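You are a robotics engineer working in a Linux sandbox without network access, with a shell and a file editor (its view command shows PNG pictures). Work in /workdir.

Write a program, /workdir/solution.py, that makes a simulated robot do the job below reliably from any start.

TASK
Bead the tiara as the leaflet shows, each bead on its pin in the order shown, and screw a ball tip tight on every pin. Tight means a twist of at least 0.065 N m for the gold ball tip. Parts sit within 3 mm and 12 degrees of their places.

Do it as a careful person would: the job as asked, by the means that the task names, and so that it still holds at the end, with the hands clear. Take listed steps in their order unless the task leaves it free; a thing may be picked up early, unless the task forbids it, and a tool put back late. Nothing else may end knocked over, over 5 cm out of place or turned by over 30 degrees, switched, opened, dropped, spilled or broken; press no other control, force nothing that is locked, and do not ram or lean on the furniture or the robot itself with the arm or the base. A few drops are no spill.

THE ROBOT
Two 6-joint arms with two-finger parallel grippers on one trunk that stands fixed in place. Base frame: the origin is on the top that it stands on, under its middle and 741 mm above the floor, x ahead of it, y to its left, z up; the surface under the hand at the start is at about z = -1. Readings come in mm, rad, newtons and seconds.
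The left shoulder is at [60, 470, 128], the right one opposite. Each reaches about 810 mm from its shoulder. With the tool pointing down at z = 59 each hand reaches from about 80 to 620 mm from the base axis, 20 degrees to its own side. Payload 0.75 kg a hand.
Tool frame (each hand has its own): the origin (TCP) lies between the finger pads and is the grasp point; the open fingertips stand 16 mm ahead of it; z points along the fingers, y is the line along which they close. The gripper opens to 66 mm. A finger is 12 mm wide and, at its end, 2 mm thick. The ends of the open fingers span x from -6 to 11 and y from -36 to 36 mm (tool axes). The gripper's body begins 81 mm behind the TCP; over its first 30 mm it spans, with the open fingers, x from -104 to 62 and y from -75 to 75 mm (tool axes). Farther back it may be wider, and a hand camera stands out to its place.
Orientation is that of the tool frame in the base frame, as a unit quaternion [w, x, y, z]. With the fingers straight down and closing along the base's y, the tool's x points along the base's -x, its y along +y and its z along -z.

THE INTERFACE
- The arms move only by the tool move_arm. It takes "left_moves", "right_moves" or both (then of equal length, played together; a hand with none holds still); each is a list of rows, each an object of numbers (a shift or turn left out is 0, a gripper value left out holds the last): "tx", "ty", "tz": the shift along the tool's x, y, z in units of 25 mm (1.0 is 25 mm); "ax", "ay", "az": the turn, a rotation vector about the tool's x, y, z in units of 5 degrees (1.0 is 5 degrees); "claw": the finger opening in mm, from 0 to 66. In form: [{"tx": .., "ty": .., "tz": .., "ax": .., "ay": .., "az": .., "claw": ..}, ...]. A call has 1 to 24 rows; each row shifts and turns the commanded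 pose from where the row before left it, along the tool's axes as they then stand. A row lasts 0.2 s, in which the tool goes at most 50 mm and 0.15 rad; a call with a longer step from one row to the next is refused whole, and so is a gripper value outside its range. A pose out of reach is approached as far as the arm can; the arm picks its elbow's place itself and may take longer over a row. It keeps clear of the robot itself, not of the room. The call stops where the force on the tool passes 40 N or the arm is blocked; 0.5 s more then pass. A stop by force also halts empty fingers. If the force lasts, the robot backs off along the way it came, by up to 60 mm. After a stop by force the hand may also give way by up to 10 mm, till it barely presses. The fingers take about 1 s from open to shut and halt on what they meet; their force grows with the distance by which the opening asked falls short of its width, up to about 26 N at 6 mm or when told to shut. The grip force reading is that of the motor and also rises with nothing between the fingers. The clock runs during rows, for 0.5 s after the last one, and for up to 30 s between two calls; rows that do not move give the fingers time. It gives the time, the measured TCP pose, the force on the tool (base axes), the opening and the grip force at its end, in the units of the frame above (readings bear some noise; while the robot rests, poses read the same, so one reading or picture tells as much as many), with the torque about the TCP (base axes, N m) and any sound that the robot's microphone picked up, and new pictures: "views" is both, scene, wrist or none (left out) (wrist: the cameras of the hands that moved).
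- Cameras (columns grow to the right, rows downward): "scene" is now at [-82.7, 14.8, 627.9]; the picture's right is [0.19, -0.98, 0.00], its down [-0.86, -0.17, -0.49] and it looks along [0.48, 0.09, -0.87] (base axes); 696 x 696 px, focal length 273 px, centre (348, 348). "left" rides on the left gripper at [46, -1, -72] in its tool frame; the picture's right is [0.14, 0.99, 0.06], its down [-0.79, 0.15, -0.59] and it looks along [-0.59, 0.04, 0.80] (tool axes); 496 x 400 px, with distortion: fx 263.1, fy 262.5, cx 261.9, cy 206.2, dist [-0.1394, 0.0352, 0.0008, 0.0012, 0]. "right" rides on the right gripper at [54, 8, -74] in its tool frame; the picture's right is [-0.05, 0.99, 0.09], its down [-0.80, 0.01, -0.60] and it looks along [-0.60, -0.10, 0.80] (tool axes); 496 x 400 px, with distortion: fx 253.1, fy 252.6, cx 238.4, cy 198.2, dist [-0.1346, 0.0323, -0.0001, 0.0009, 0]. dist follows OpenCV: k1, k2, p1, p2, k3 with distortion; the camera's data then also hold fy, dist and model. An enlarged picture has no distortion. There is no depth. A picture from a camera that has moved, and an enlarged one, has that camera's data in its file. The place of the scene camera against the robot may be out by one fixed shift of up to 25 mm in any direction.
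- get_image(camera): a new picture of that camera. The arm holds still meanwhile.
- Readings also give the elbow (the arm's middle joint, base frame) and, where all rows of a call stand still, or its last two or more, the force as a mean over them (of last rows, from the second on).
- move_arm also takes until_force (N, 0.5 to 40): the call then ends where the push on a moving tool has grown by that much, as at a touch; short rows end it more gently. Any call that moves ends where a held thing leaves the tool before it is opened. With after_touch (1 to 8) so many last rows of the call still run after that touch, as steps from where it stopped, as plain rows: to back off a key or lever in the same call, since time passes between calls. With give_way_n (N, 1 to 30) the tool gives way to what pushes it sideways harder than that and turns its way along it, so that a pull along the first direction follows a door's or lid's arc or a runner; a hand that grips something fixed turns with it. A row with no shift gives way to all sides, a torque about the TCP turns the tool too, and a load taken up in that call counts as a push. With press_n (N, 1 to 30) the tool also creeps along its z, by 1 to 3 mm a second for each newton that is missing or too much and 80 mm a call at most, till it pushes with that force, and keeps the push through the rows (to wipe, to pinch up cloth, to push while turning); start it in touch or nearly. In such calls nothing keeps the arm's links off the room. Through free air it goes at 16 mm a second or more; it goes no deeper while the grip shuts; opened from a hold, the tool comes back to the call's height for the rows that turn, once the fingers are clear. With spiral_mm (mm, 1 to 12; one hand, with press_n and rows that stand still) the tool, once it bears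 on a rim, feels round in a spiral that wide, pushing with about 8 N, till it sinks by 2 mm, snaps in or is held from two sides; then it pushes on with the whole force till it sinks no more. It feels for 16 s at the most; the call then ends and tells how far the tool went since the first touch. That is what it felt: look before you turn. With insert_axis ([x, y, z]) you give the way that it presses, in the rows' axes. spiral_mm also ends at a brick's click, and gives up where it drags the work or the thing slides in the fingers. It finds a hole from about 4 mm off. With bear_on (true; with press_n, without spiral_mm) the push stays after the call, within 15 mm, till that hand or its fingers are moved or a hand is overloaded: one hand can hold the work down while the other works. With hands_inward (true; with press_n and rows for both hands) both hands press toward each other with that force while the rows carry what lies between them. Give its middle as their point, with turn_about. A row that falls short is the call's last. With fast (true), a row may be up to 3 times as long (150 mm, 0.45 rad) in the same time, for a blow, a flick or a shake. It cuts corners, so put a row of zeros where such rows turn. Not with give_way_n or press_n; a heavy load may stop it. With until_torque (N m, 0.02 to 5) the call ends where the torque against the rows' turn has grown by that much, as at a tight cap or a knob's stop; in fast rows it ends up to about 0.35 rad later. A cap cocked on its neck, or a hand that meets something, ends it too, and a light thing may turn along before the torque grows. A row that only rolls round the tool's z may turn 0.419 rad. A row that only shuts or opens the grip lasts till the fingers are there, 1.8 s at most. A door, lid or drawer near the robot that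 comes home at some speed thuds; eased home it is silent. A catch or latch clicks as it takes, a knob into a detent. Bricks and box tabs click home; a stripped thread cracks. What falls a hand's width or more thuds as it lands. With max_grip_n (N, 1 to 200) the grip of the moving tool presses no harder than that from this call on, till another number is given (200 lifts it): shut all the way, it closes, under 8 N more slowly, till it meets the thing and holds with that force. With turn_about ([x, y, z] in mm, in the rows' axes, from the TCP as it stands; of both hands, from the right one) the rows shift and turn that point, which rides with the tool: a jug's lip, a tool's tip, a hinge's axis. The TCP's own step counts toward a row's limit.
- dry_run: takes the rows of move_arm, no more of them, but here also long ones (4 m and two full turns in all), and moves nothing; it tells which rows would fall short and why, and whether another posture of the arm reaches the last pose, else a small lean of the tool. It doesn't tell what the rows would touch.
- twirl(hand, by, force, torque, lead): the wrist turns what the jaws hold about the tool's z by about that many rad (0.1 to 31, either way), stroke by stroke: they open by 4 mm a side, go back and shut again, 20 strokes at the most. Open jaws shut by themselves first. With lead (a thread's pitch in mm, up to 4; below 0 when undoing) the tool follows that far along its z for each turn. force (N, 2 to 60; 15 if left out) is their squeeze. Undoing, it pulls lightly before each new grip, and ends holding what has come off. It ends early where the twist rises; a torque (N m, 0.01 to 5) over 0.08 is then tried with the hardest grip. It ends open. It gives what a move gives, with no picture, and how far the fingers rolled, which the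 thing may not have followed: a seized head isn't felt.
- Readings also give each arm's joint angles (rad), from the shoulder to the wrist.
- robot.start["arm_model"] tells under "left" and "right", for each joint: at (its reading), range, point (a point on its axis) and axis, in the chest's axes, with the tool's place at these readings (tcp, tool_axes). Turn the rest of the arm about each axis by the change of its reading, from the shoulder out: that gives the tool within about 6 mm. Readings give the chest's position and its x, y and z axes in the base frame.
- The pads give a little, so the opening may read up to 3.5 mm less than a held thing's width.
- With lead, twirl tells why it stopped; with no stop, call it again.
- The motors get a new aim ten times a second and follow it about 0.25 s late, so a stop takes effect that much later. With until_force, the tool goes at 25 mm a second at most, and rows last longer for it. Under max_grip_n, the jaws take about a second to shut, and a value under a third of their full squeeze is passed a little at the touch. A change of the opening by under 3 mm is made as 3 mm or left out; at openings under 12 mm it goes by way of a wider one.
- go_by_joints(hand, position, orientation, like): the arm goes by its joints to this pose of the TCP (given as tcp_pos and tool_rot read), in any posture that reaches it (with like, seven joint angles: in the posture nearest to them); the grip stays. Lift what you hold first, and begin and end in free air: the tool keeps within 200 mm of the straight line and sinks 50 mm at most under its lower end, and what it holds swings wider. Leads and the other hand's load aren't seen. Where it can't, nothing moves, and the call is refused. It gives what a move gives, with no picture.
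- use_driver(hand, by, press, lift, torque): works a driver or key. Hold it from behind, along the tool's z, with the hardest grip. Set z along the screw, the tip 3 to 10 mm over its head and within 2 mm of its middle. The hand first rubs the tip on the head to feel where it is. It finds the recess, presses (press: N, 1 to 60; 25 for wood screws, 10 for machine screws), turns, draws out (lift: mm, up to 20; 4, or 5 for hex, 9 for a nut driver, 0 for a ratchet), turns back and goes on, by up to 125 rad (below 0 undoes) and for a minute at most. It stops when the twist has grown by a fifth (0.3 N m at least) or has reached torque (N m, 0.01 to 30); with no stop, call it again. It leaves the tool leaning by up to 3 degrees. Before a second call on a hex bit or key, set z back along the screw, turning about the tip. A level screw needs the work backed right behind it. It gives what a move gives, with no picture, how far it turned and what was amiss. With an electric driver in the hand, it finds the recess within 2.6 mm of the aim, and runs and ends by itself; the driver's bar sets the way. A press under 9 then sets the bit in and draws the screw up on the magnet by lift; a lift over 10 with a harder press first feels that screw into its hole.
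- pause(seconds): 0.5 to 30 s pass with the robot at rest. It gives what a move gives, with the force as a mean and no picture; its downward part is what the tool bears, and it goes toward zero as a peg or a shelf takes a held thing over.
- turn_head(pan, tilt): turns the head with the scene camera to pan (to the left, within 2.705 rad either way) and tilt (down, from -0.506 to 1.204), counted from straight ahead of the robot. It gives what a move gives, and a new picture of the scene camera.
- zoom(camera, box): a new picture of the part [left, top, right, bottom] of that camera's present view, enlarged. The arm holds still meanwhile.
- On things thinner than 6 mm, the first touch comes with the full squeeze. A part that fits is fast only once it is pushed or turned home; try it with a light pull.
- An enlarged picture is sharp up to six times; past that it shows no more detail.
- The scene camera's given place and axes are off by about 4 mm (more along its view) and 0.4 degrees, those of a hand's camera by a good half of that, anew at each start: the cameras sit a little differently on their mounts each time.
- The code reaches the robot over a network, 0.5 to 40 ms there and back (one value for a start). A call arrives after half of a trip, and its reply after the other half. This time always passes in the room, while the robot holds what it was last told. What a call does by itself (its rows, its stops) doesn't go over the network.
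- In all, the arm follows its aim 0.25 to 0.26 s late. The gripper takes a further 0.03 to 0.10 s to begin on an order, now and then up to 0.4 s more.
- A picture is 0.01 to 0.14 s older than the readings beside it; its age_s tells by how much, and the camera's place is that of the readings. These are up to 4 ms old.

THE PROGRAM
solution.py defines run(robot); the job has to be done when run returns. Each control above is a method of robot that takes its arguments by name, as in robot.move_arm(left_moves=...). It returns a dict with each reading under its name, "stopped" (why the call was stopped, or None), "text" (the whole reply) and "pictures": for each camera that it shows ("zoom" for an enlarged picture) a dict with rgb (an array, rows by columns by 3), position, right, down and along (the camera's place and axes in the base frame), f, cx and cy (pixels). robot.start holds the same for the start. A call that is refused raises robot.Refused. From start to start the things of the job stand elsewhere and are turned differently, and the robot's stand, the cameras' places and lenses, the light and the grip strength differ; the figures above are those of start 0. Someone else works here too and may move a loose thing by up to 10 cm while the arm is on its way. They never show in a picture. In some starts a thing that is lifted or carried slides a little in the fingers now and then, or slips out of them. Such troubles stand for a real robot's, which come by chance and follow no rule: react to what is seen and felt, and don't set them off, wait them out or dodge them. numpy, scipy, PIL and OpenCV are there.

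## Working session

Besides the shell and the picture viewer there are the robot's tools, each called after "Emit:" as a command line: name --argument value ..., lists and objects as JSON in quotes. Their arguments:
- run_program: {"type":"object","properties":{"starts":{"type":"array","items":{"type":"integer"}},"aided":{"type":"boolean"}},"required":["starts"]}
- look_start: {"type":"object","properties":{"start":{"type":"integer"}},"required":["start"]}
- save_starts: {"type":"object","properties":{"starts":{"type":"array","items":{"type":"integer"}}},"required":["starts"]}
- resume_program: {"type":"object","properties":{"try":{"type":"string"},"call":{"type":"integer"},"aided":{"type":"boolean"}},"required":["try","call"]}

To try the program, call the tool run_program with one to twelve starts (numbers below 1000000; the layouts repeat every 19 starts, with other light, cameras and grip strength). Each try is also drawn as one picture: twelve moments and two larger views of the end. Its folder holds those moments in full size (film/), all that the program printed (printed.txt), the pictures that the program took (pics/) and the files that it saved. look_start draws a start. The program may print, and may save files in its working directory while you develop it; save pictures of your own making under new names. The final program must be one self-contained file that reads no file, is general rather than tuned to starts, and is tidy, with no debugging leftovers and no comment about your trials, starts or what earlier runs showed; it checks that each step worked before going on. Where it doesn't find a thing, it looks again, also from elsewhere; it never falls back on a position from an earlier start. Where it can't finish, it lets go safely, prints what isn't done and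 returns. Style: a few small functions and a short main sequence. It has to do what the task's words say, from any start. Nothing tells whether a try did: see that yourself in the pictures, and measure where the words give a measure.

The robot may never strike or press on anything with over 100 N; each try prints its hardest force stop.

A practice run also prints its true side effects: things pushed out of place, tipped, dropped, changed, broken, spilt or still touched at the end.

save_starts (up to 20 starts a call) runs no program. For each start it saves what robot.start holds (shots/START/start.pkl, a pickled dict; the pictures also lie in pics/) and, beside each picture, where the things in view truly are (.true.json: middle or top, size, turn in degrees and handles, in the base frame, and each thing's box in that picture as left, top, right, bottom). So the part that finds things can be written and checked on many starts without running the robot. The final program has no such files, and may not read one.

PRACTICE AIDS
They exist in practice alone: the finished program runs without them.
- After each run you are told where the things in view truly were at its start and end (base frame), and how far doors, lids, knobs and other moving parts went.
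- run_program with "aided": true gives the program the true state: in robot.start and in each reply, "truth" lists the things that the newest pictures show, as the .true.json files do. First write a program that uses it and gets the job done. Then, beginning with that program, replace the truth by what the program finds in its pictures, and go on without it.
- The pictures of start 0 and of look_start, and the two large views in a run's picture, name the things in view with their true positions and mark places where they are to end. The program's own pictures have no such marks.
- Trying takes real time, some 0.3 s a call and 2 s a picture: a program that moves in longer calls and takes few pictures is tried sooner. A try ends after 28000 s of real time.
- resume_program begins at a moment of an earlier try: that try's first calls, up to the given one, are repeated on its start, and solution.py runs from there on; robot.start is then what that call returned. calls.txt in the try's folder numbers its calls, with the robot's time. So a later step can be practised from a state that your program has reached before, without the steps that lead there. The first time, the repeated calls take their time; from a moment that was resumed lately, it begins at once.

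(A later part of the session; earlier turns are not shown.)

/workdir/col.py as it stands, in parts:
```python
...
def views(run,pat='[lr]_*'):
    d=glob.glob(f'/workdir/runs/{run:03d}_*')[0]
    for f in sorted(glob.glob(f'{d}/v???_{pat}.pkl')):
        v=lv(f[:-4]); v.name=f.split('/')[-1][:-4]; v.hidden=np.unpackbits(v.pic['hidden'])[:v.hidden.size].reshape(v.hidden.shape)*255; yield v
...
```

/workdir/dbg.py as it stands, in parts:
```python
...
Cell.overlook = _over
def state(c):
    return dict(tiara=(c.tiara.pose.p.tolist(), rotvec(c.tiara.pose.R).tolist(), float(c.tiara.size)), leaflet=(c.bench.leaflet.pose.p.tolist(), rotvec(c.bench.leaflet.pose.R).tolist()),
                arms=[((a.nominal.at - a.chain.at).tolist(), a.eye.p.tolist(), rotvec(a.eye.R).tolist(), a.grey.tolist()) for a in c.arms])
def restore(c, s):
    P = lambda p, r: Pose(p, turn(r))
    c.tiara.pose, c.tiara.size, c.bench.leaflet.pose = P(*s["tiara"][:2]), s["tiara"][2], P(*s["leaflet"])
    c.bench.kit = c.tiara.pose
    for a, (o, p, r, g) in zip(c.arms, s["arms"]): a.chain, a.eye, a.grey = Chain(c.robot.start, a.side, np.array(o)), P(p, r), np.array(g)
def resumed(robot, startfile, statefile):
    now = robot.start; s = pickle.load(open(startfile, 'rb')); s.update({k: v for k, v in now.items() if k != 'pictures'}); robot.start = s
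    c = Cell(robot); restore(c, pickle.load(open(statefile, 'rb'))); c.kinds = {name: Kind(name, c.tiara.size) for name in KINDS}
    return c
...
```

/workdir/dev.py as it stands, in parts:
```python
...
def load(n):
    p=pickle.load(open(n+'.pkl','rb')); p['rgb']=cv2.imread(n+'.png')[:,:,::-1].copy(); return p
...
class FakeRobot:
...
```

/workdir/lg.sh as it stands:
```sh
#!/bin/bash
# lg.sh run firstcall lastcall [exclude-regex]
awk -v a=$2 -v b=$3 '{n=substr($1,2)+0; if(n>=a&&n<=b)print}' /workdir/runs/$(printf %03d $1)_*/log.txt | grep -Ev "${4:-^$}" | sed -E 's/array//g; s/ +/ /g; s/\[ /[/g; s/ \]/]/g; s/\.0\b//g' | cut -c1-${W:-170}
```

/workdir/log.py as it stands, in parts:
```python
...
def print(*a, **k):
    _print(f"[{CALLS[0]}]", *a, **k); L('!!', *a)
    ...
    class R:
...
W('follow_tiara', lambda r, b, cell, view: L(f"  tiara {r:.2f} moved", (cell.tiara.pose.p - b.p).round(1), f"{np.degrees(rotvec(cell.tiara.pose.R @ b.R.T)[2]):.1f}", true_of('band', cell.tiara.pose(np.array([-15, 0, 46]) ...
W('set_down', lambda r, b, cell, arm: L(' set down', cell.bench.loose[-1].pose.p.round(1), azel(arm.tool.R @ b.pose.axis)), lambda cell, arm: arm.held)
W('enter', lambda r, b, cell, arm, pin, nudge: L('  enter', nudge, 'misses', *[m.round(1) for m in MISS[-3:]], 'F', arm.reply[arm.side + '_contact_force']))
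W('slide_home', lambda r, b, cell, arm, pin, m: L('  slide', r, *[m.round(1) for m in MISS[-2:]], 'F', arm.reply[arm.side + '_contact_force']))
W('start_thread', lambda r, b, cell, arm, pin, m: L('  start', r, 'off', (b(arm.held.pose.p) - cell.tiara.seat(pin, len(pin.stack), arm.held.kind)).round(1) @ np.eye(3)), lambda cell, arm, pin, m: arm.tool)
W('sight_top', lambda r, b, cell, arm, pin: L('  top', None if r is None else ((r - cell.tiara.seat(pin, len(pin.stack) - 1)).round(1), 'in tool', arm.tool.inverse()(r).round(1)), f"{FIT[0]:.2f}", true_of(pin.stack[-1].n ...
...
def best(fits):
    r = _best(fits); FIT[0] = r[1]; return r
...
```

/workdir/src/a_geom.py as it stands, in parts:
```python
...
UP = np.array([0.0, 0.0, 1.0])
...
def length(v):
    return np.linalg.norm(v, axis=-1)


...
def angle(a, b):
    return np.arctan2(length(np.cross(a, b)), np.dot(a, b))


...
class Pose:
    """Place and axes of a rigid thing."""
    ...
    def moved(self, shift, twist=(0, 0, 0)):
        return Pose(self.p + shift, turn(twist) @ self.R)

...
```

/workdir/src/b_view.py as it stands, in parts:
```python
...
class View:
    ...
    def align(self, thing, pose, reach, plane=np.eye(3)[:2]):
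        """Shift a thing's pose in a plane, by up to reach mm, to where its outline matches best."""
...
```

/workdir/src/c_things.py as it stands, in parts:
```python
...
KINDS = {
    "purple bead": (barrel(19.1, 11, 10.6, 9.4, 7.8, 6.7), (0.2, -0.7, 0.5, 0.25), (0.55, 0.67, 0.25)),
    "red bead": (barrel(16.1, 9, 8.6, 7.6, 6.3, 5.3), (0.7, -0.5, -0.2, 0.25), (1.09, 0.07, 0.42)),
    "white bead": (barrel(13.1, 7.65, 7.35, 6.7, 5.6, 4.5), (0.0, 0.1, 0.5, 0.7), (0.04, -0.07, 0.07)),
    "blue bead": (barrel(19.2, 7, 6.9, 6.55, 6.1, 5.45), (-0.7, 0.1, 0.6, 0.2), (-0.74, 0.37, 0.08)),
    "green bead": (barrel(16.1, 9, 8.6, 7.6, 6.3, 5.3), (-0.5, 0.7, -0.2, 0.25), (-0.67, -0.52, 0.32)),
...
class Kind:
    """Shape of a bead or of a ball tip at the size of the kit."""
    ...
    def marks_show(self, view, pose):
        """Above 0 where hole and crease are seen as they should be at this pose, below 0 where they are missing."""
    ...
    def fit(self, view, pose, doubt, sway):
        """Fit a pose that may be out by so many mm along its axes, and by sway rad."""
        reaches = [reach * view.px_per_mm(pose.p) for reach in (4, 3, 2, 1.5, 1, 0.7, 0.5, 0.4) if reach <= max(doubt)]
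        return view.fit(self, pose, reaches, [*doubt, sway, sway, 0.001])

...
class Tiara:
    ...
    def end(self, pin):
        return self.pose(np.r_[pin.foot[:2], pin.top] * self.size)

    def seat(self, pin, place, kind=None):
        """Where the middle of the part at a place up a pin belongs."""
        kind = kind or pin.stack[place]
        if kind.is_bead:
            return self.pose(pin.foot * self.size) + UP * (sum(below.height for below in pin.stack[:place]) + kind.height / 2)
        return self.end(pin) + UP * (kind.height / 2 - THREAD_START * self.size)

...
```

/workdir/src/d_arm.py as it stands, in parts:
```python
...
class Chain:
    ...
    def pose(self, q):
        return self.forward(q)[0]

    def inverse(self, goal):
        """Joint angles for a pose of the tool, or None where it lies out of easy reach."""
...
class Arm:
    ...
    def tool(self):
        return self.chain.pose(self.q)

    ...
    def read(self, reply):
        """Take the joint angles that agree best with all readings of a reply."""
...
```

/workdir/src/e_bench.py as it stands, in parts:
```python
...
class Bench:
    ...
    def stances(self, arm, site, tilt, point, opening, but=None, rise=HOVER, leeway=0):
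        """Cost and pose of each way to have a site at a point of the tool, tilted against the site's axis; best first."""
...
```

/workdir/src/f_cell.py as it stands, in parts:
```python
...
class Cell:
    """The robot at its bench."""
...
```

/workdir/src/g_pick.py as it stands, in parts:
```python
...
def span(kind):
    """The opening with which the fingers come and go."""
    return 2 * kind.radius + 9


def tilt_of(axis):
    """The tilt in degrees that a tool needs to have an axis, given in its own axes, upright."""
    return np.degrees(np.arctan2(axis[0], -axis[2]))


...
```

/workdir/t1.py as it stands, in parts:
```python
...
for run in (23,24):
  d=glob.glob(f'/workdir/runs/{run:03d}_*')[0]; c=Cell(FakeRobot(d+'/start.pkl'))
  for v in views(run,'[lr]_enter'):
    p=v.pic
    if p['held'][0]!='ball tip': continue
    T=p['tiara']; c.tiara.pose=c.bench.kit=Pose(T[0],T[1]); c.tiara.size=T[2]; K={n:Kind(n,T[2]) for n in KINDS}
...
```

View /workdir/pics/a.png

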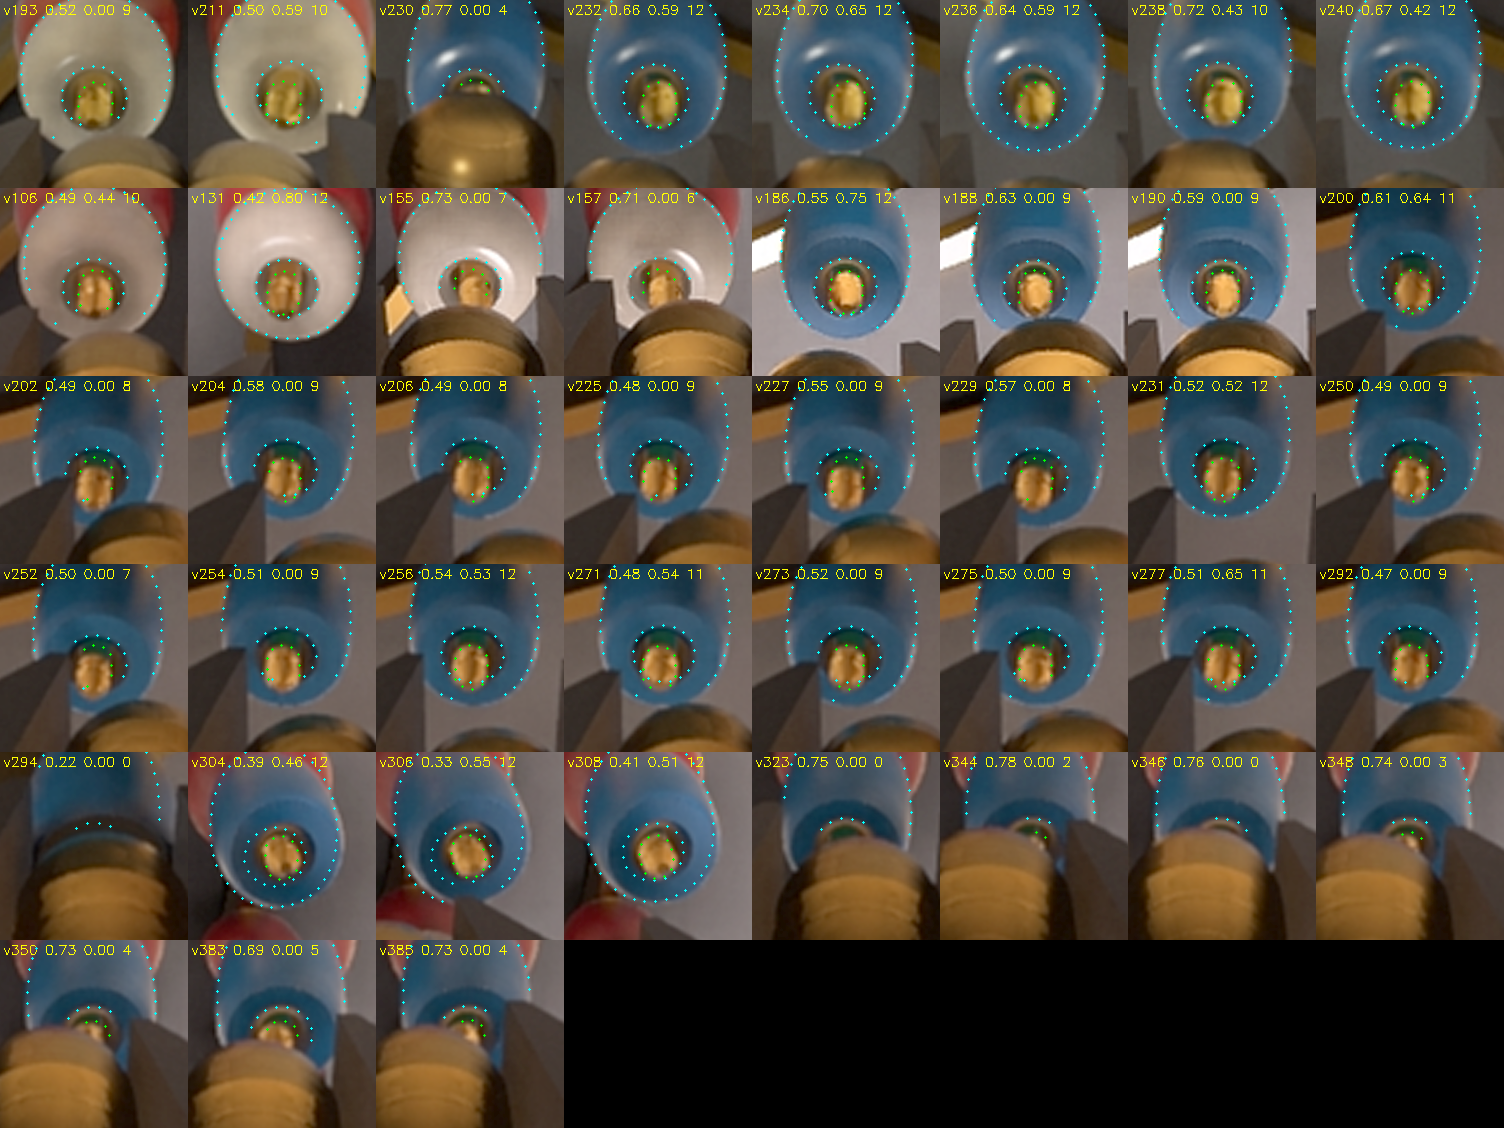

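```bash
cd /workdir && cat > t2.py <<'E'
from col import *
out=[]
for run in (23,24):
  for v in views(run):
    p=v.pic
    if not p['held'] or p['held'][0]!='ball tip' or p['caller'] not in('start_thread','set_down'): continue
    k=Kind('ball tip',p['tiara'][2]); tool=Pose(*p['tool']); now=tool*Pose(*p['held'][1:])
    t=[t for t in p['truth'] if 'tip' in t['name'] and length(np.subtract(t['centre'],now.p))<9]
    if not t: continue
    r=[]
    starts=(now, v.align(k, now, 5, np.array([UP, tool.R[:, 1] * 0.2])))
    p0,s0=best(k.fit(v,s,[1,.7,1.5],.001) for s in starts)
    fits=[k.fit(v,p0.moved(0,tool.R[:,1]*a),[1,.7,1.5],.06) for a in (0,-.25,.25,-.5,.5,-.75,.75)]
    sc=[s+0.3*k.marks_show(v,q) for q,s in fits]; sc[0]+=0.03; p1,s1=fits[np.argmax(sc)]
    out.append(f"{v.name[1:4]} t{t[0]['tilt']} e{np.degrees(angle(p1.axis,UP)):.0f} {s0:.2f}/{s1:.2f} m{k.marks_show(v,p0):.2f}")
print(' | '.join(out))
E
python3 t2.py
```

```text
194 t0 e1 0.71/0.76 m0.39 | 212 t0 e1 0.73/0.75 m0.23 | 231 t88 e1 0.63/0.63 m-0.05 | 233 t95 e1 0.63/0.62 m-0.04 | 235 t95 e13 0.54/0.61 m0.01 | 237 t111 e1 0.74/0.75 m0.01 | 239 t112 e28 0.59/0.64 m-0.06 | 241 t136 e28 0.59/0.60 m-0.22 | 107 t0 e1 0.83/0.83 m0.42 | 127 t2 e0 0.76/0.80 m0.38 | 132 t0 e1 0.74/0.80 m0.19 | 147 t83 e84 0.73/0.84 m0.25 | 151 t16 e15 0.72/0.75 m0.20 | 156 t2 e1 0.72/0.79 m0.35 | 158 t0 e1 0.77/0.80 m0.42 | 178 t107 e79 0.51/0.71 m0.21 | 182 t1 e0 0.94/0.94 m0.00 | 187 t1 e0 0.73/0.77 m0.44 | 189 t1 e1 0.75/0.78 m0.44 | 191 t1 e1 0.53/0.52 m0.44 | 201 t2 e1 0.79/0.81 m0.45 | 203 t19 e28 0.55/0.94 m-0.20 | 205 t24 e29 0.53/0.94 m-0.08 | 207 t24 e29 0.54/0.97 m0.01 | 208 t25 e43 0.44/0.90 m0.10 | 221 t1 e1 0.59/0.60 m0.34 | 226 t15 e14 0.49/0.81 m-0.22 | 228 t33 e28 0.57/0.95 m0.18 | 230 t42 e14 0.56/0.70 m0.06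 | 232 t50 e14 0.57/0.64 m0.07 | 233 t51 e30 0.41/0.81 m-0.19 | 246 t2 e1 0.53/0.62 m0.35 | 251 t11 e13 0.50/0.89 m-0.31 | 253 t14 e14 0.42/0.80 m0.36 | 255 t21 e29 0.56/0.94 m-0.23 | 257 t26 e29 0.56/0.96 m0.19 | 258 t29 e29 0.47/0.89 m0.03 | 272 t18 e29 0.53/0.88 m-0.10 | 274 t23 e29 0.60/0.91 m-0.41 | 276 t39 e29 0.55/0.86 m0.04 | 278 t39 e29 0.53/0.94 m0.15 | 279 t40 e30 0.44/0.71 m0.04 | 293 t1 e1 0.71/0.77 m0.47 | 295 t6 e2 0.58/0.71 m-0.04 | 305 t1 e1 0.65/0.70 m0.38 | 307 t1 e0 0.70/0.72 m0.42 | 309 t1 e0 0.71/0.72 m0.41 | 324 t1 e1 0.67/0.69 m0.38 | 340 t1 e1 0.56/0.63 m0.35 | 345 t0 e1 0.78/0.80 m0.40 | 347 t0 e0 0.74/0.74 m0.42 | 349 t0 e1 0.73/0.74 m0.41 | 351 t0 e0 0.77/0.76 m0.43 | 352 t0 e1 0.77/0.83 m0.43 | 384 t0 e1 0.73/0.74 m0.42 | 386 t1 e1 0.75/0.77 m0.38
```

```bash
cd /workdir && cat > t2.py <<'E'
from col import *
out=[]
for run in (23,24):
  for v in views(run):
    p=v.pic
    if not p['held']: continue
    k=Kind(p['held'][0],p['tiara'][2]); tool=Pose(*p['tool']); now=tool*Pose(*p['held'][1:])
    t=[t for t in p['truth'] if t['name'].endswith(k.name) and length(np.subtract(t['centre'],now.p))<9]
    if not t: continue
    sway=.06 if k.is_bead else .01
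    starts=(now, v.align(k, now, 5, np.array([UP, tool.R[:, 1] * 0.2])))
    p0,s0=best(k.fit(v,s,[1,.7,1.5],sway) for s in starts)
    A=(0,-.22,.22,-.45,.45)
    fits=[k.fit(v,p0.moved(0,tool.R[:,1]*a),[1,.7,1.5],sway) if a else (p0,s0) for a in A]
    sc=np.array([s+0.3*k.marks_show(v,q) for q,s in fits]); i=sc[1:].argmax()+1
    tt=t[0]['tilt']; tt=min(tt,180-tt) if k.is_bead else tt
    bel=np.degrees(angle(p0.axis,UP))
    out.append((abs(tt-bel),f"{v.name[1:4]}{k.name[:2]} t{tt} b{bel:.0f} {sc[i]-sc[0]:.2f}"))
print(' | '.join(s for d,s in out if d<6 and float(s.split()[-1])>-.1)); print(' | '.join(s for d,s in out if d>=6))
E
python3 t2.py
```

```text
030pu t0 b1 -0.09 | 051re t0 b0 -0.08 | 057re t1 b0 -0.06 | 076wh t0 b1 -0.05 | 088wh t0 b1 -0.08 | 106re t1 b0 0.06 | 029pu t1 b0 -0.05 | 057re t1 b1 0.14 | 080wh t0 b0 -0.07 | 085wh t3 b0 -0.04 | 095re t1 b1 -0.01 | 096re t0 b0 -0.07 | 101bl t0 b0 -0.03 | 147ba t83 b84 0.02 | 178ba t107 b108 0.04 | 246ba t2 b0 -0.07 | 294ba t3 b0 -0.06 | 295ba t6 b0 0.09
230ba t85 b0 -0.08 | 231ba t88 b1 -0.07 | 232ba t89 b0 -0.04 | 233ba t95 b1 -0.04 | 234ba t96 b0 0.02 | 235ba t95 b1 0.03 | 236ba t96 b0 0.09 | 237ba t111 b1 -0.05 | 238ba t112 b0 0.01 | 239ba t112 b1 0.06 | 240ba t113 b0 0.06 | 241ba t136 b1 0.06 | 203ba t19 b1 0.35 | 204ba t20 b0 0.41 | 205ba t24 b1 0.34 | 206ba t25 b0 0.35 | 207ba t24 b1 0.37 | 208ba t25 b0 0.37 | 226ba t15 b1 0.41 | 227ba t16 b0 0.54 | 228ba t33 b1 0.30 | 229ba t33 b0 0.45 | 230ba t42 b1 0.28 | 231ba t42 b0 0.63 | 232ba t50 b0 0.13 | 233ba t51 b0 0.34 | 251ba t11 b1 0.62 | 252ba t12 b0 0.63 | 253ba t14 b0 0.38 | 254ba t14 b0 0.47 | 255ba t21 b1 0.24 | 256ba t22 b0 0.27 | 257ba t26 b1 0.28 | 258ba t29 b0 0.37 | 272ba t18 b1 0.27 | 273ba t19 b0 -0.02 | 274ba t23 b1 0.34 | 275ba t23 b0 0.44 | 276ba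 t39 b0 0.22 | 277ba t40 b0 0.05 | 278ba t39 b1 0.26 | 279ba t40 b0 0.16
```

```bash
cd /workdir && grep -B5 "held badly" runs/024_*/log.txt | sed -E 's/array//g; s/ +/ /g' | cut -c1-150; ./lg.sh 24 356 500 | head -60
```

```text
[85 v31 162s] learn blue 0.74 [336.3 240.2 6.4] lean 78 az -30 lead 0.26 true[ 1.7 -0.2 1.6] tilt 90 yaw 59.0
[87 v32 165s] learn blue 0.77 [336.2 240.5 6.9] lean 92 az 149 lead 0.93 true[ 1.8 -0.5 1.1] tilt 90 yaw 59.0
[87 v32 166s] plan left tilt 28 phi -60 open 22 direct 
[89 v33 170s] learn blue 0.80 [336.5 240.3 6.6] lean 91 az 149 lead 1.54 true[ 1.5 -0.3 1.4] tilt 90 yaw 59.0
[93 v33 177s] take True (([ 1.8, 0. , 11.6]), 11.4, 33.1)
[93 v33 177s] !! blue bead for the left outer pin: the blue bead is held badly for the left outer pin
--
[181 v59 311s] learn blue 0.63 [220.5 -63.9 3.2] lean 87 az 149 lead 0.31 true[ 0.5 -4.1 4.8] tilt 90 yaw 56.0
[183 v60 314s] learn blue 0.77 [219.8 -67.4 7.4] lean 90 az 146 lead 1.11 true[ 1.2 -0.6 0.6] tilt 90 yaw 56.0
[183 v60 315s] plan left tilt -36 phi 54 open 22 direct 
[186 v61 321s] learn blue 0.70 [219.8 -67.2 5.5] lean 92 az 146 lead 1.40 true[ 1.2 -0.8 2.5] tilt 90 yaw 56.0
[190 v61 330s] take True (([ 5.5, 0. , 12.4]), 11.4, 33.1)
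[190 v61 330s] !! blue bead for the right outer pin: the blue bead is held badly for the right outer pin
[356 v102 608s] STEP ball tip left inner
[358 v103 610s] learn ball 0.86 [246.5 236.6 6.4] lean 0 az 0 lead 0.47 true[0.5 -0.6 2.6] tilt 0 yaw -25
[360 v104 614s] learn ball 0.79 [245.4 237.4 8.4] lean 0 az 0 lead 1.18 true[1.6 -1.4 0.6] tilt 0 yaw -25
[360 v104 615s] plan left tilt 0 phi 0 open 22 direct 
[362 v105 619s] learn ball 0.85 [245.6 237.4 8.6] lean 0 az 0 lead 1.34 true[1.4 -1.4 0.4] tilt 0 yaw -25
[366 v105 627s] take True (([0.9, 0. , 9.7]), 11.8, 32.7)
[368 v106 630s] held 0.75 [0.7 0.1 9.6] moved [-0.2 0.1 -0.1] lean 0 az 64 true[2.1 -0.9 -0.1] tilt 0 yaw -40
[368 v106 630s] tiara 0.56 moved [0.1 -2.5 0.] 0 true[1.1 -1.7 0.1] tilt 0 yaw -82
[373 v106 639s] enter 0 misses [-0.8 -0.9 0.5] [-1. -0.4 0.7] [-0.3 0. 3.5] F [-1.7, 1.6, 8.9]
[374 v107 640s] held 0.83 [0.7 0.1 9.8] moved [-0. 0.1 0.2] lean 0 az 165 true[2.1 -1.5 0.7] tilt 0 yaw -40
[375 v107 646s] stroke 74/75 drift [-1.4 -0.2 -0.4] w 11.8 F [-2.9, 3.2, 12.1] T 0.01
[377 v107 649s] start True off [-0.2 0. 0.5]
[379 v108 650s] top (([0.4, -0.6, 0.]), 'in tool', ([-1.2, -0.6, 5.8])) 0.79 true[1.9 -1.5 1.1] tilt 0 yaw -114
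[382 v108 658s] stroke 74/75 drift [-2. 0.1 -0.1] w 12.2 F [-5.1, 5.6, 1.4] T 0.09
[385 v109 661s] top (([-0.4, 0.4, 0.]), 'in tool', ([2. , 0.9, 7.9])) 0.81 true[1.4 -0.9 1.1] tilt 0 yaw 172
[388 v109 670s] stroke 74/75 drift [-1.4 0.5 0.] w 12.2 F [-0.3, -0.3, 0] T 0.02
[391 v110 673s] top (([0.4, 0.3, 0.]), 'in tool', ([-0.3, 1.3, 7.9])) 0.83 true[2.9 -0.3 1.1] tilt 0 yaw 98
[395 v110 681s] stroke 74/75 drift [-1.6 -0.1 0.] w 11.5 F [-4.6, 5.5, 1.2] T 0.08
[398 v111 684s] top (([-0.3, 1.1, 0.]), 'in tool', ([2.1, -1. , 7.5])) 0.81 true[1.5 0.5 1.1] tilt 0 yaw 24
[401 v111 692s] stroke 74/75 drift [-0.8 0.7 -0.] w 12.3 F [0.1, -1.4, 0.1] T 0.06
[404 v112 695s] top (([1.2, 0.5, -0.]), 'in tool', ([0.1, 1.3, 8.5])) 0.81 true[2.8 -0.7 0.1] tilt 0 yaw -51
[407 v112 705s] stroke 75/75 drift [-1.3 -0.4 -0.1] w 12.3 F [-5, 3.9, 2.4] T 0.06
[410 v113 707s] top (([-0.4, -0.8, -0.]), 'in tool', ([2.1, -1.3, 7.4])) 0.79 true[1.6 -2.2 0.1] tilt 0 yaw -124
[413 v113 715s] stroke 74/75 drift [-0.4 0.2 0.1] w 11.5 F [0, -0.7, 0.6] T 0.03
[416 v114 718s] top (([-0.3, 1.9, -0.]), 'in tool', ([1. , 0.7, 7.5])) 0.81 true[2. 0.6 0.1] tilt 0 yaw 160
[418 v114 725s] stroke 75/75 drift [-0.2 -0.3 -0.1] w 12.2 F [0.9, -2.1, -0.3] T 0.01
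[421 v115 728s] top (([0.9, -0.6, -0.]), 'in tool', ([-0.1, 1.3, 7.5])) 0.81 true[3.3 -2.3 0.1] tilt 0 yaw 86
[424 v115 736s] stroke 74/75 drift [-2.5 0.5 -0.2] w 11.5 F [-1.7, 0.3, -0.6] T 0.06
[427 v116 739s] top (([0.5, 0.7, -0.]), 'in tool', ([0.9, -0.7, 7.7])) 0.80 true[2.4 -0.7 0.1] tilt 0 yaw 21
[429 v116 746s] stroke 74/75 drift [-2.1 -0.4 0.1] w 12.3 F [-1.6, 0.2, -0.7] T 0.06
[432 v117 748s] top (([-0.3, 0.1, -0.]), 'in tool', ([2.1, 0.2, 9.])) 0.76 true[2. -1.5 0.1] tilt 0 yaw -54
[435 v117 757s] stroke 74/75 drift [-0.8 0.7 -0.2] w 12.3 F [-1.7, 0.7, 3.7] T -0.03
[438 v118 760s] top (([-0.1, 0.8, -0.]), 'in tool', ([-0. , -0.3, 6.8])) 0.72 true[2.3 -0.5 -0.9] tilt 0 yaw -128
[440 v118 767s] stroke 74/75 drift [0.1 0.2 -0.1] w 11.5 F [-0.9, 1.1, 1] T 0
[443 v119 770s] top (([-0.4, 1.1, -0.]), 'in tool', ([0.9, -0.4, 6.4])) 0.71 true[1.4 -0.4 -0.9] tilt 0 yaw 157
[445 v119 778s] stroke 74/75 drift [-0.1 0.1 -0.1] w 12.2 F [1.4, -1.1, 1.9] T 0
[448 v120 781s] top (([0.6, 0.5, -0.]), 'in tool', ([0.3, 0.4, 6.1])) 0.73 true[2.8 -1.4 -0.9] tilt 0 yaw 83
[451 v120 789s] stroke 74/75 drift [-0.3 0.6 0.1] w 12.3 F [1.6, -2.6, -0.1] T -0.03
[454 v121 791s] top (([0.3, 0.5, -0.]), 'in tool', ([0.3, 0.6, 7.3])) 0.71 true[3.2 -0.9 -0.9] tilt 0 yaw 8
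[456 v121 799s] stroke 74/75 drift [0.2 0.2 -0.1] w 11.8 F [1.4, -2.1, 0.2] T -0.02
[459 v122 801s] top (([0.1, 0.1, -0.]), 'in tool', ([0.4, 0.2, 7.4])) 0.70 true[2.9 -1.4 -0.9] tilt 0 yaw -66
[461 v122 810s] stroke 61/75 STOP drift [-0.4 0. 0.1] w 12.3 F [-1.5, 1.4, 0.9] T -0.05
[464 v123 813s] top (([-0.2, -0. , -0.]), 'in tool', ([1. , 0.4, 7.3])) 0.67 true[1.9 -1.5 -0.9] tilt 0 yaw -115
[466 v123 819s] stroke 16/75 STOP drift [-0.4 0.1 -0.1] w 12.3 F [0.3, -0.4, -0.3] T -0.08
[468 v123 821s] STEP ball tip right inner
[471 v124 826s] learn ball 0.68 [189.3 -213.3 -3.] lean 86 az 64 lead 0.24 true[0.7 -1.7 -0.] tilt 83 yaw -40
[473 v125 829s] learn ball 0.73 [189. -213.5 -2.6] lean 85 az 64 lead 0.48 true[1. -1.5 -0.4] tilt 83 yaw -40
[473 v125 830s] plan right tilt 31 phi -54 open 22 stage 
[475 v126 834s] learn ball 0.70 [189.2 -213.3 -2.8] lean 85 az 65 lead 0.62 true[0.8 -1.7 -0.2] tilt 83 yaw -40
[479 v126 838s] take True (([3.6, 0. , 11.7]), 12, 32.7)
[481 v127 844s] held 0.76 [3.6 -0.3 12.] moved [-0. -0.3 0.3] lean 0 az 169 true[2.9 -0.3 1.2] tilt 2 yaw 173
[485 v127 848s] set down [209.1 20.2 7.3] lean 0 az -123
[487 v128 852s] learn ball 0.84 [210.8 22.5 5.6] lean 0 az 0 lead 0.56 true[1.2 -2.5 3.4] tilt 0 yaw 173
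[489 v129 856s] learn ball 0.86 [210.1 20.7 7.9] lean 0 az 0 lead 1.06 true[1.9 -0.7 1.1] tilt 0 yaw 173
[489 v129 857s] plan left tilt 0 phi 0 open 22 direct 
[492 v130 863s] learn ball 0.81 [209.4 21.1 7.8] lean 0 az 0 lead 1.21 true[2.6 -1.1 1.2] tilt 0 yaw 173
[496 v130 874s] take True (([0.4, -0. , 8.7]), 11.8, 33.3)
[498 v131 879s] held 0.61 [0.5 0. 8.8] moved [0.1 0. 0.1] lean 0 az -67 true[2.5 -1.1 1.1] tilt 0 yaw -142
[498 v131 879s] tiara 0.57 moved [-2.4 -6.8 -0.] 0.1 true[0.8 0.1 0.1] tilt 0 yaw -86
```

```bash
cd /workdir && cat > t2.py <<'E'
from col import *
d=glob.glob('/workdir/runs/024_*')[0]; c=Cell(FakeRobot(d+'/start.pkl'))
exec(open('dbg.py').read().split('def state')[1].join(['def state','']).split('def resumed')[0])
restore(c,pickle.load(open(d+'/state.pkl','rb')))
a=c.arms[0]; print(a.chain.limits.T)
for q2 in (0,.1,.2,.3,.4,.5,.6,.7):
    t=a.chain.pose(np.array([0,.2,q2,0,1.5,0])); print(q2,length(t.p-t.axis*length(a.chain.tool.p-a.chain.points[4])-a.chain.shoulder).round(1),end=' | ')
print()
for n,pi in ((34,0),(62,4)):
    p=load(glob.glob(f'{d}/v{n:03d}_*.pkl')[0][:-4]); T=p['tiara']; K={n:Kind(n,T[2]) for n in KINDS}
    c.tiara.pose=c.bench.kit=Pose(T[0],T[1])
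    for pin,s in zip(c.tiara.pins,T[3]): pin.stack=[K[n] for n in s]
    pin=c.tiara.pins[pi]; k=K['blue bead']; hp=Pose(*p['held'][1:]); seat=c.tiara.seat(pin,0,k); print(tilt_of(hp.axis))
    for tilt in range(48,66,2):
        tilt*=np.sign(tilt_of(hp.axis)); rise=c.tiara.end(pin)[2]+k.height/2+19-seat[2]
        w=c.bench.stances(a,Pose(seat),tilt,hp.p,span(k),pin,rise); w2=c.bench.stances(a,Pose(seat),tilt,hp.p,span(k),pin,rise,leeway=3)
        print(tilt,len(w),len(w2),w2 and a.chain.inverse(w2[0][1]))
E
python3 t2.py
```

```text
[[-3.05 -1.82  0.03 -3.05 -1.83 -3.05]
 [ 3.05  1.22  3.11  3.05  2.2   3.05]]
0 602.9 | 0.1 605.1 | 0.2 605.8 | 0.3 605.0 | 0.4 602.7 | 0.5 598.9 | 0.6 593.6 | 0.7 586.8 | 
-60.27538020117102
-48.0 9 10 [ 0.55  0.49  1.77  0.8   1.4  -2.39]
-50.0 9 9 [ 0.54  0.51  1.76  0.82  1.42 -2.4 ]
-52.0 8 8 [ 0.53  0.53  1.76  0.84  1.45 -2.42]
-54.0 8 9 [ 0.52  0.54  1.75  0.86  1.47 -2.43]
-56.0 7 8 [ 0.51  0.56  1.74  0.88  1.49 -2.44]
-58.0 6 6 [ 0.5   0.58  1.73  0.9   1.52 -2.46]
-60.0 0 5 [ 0.42  0.4   2.12  1.26  1.19 -2.48]
-62.0 0 0 []
-64.0 0 0 []
55.49779586342096
48.0 6 7 [0.75 0.89 1.03 0.77 1.69 0.94]
50.0 3 5 [0.74 0.91 1.01 0.79 1.72 0.94]
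52.0 3 3 [0.74 0.93 0.99 0.82 1.74 0.94]
54.0 0 3 [0.73 0.95 0.98 0.84 1.76 0.94]
56.0 0 0 []
58.0 0 0 []
60.0 0 0 []
62.0 0 0 []
64.0 0 0 []
```

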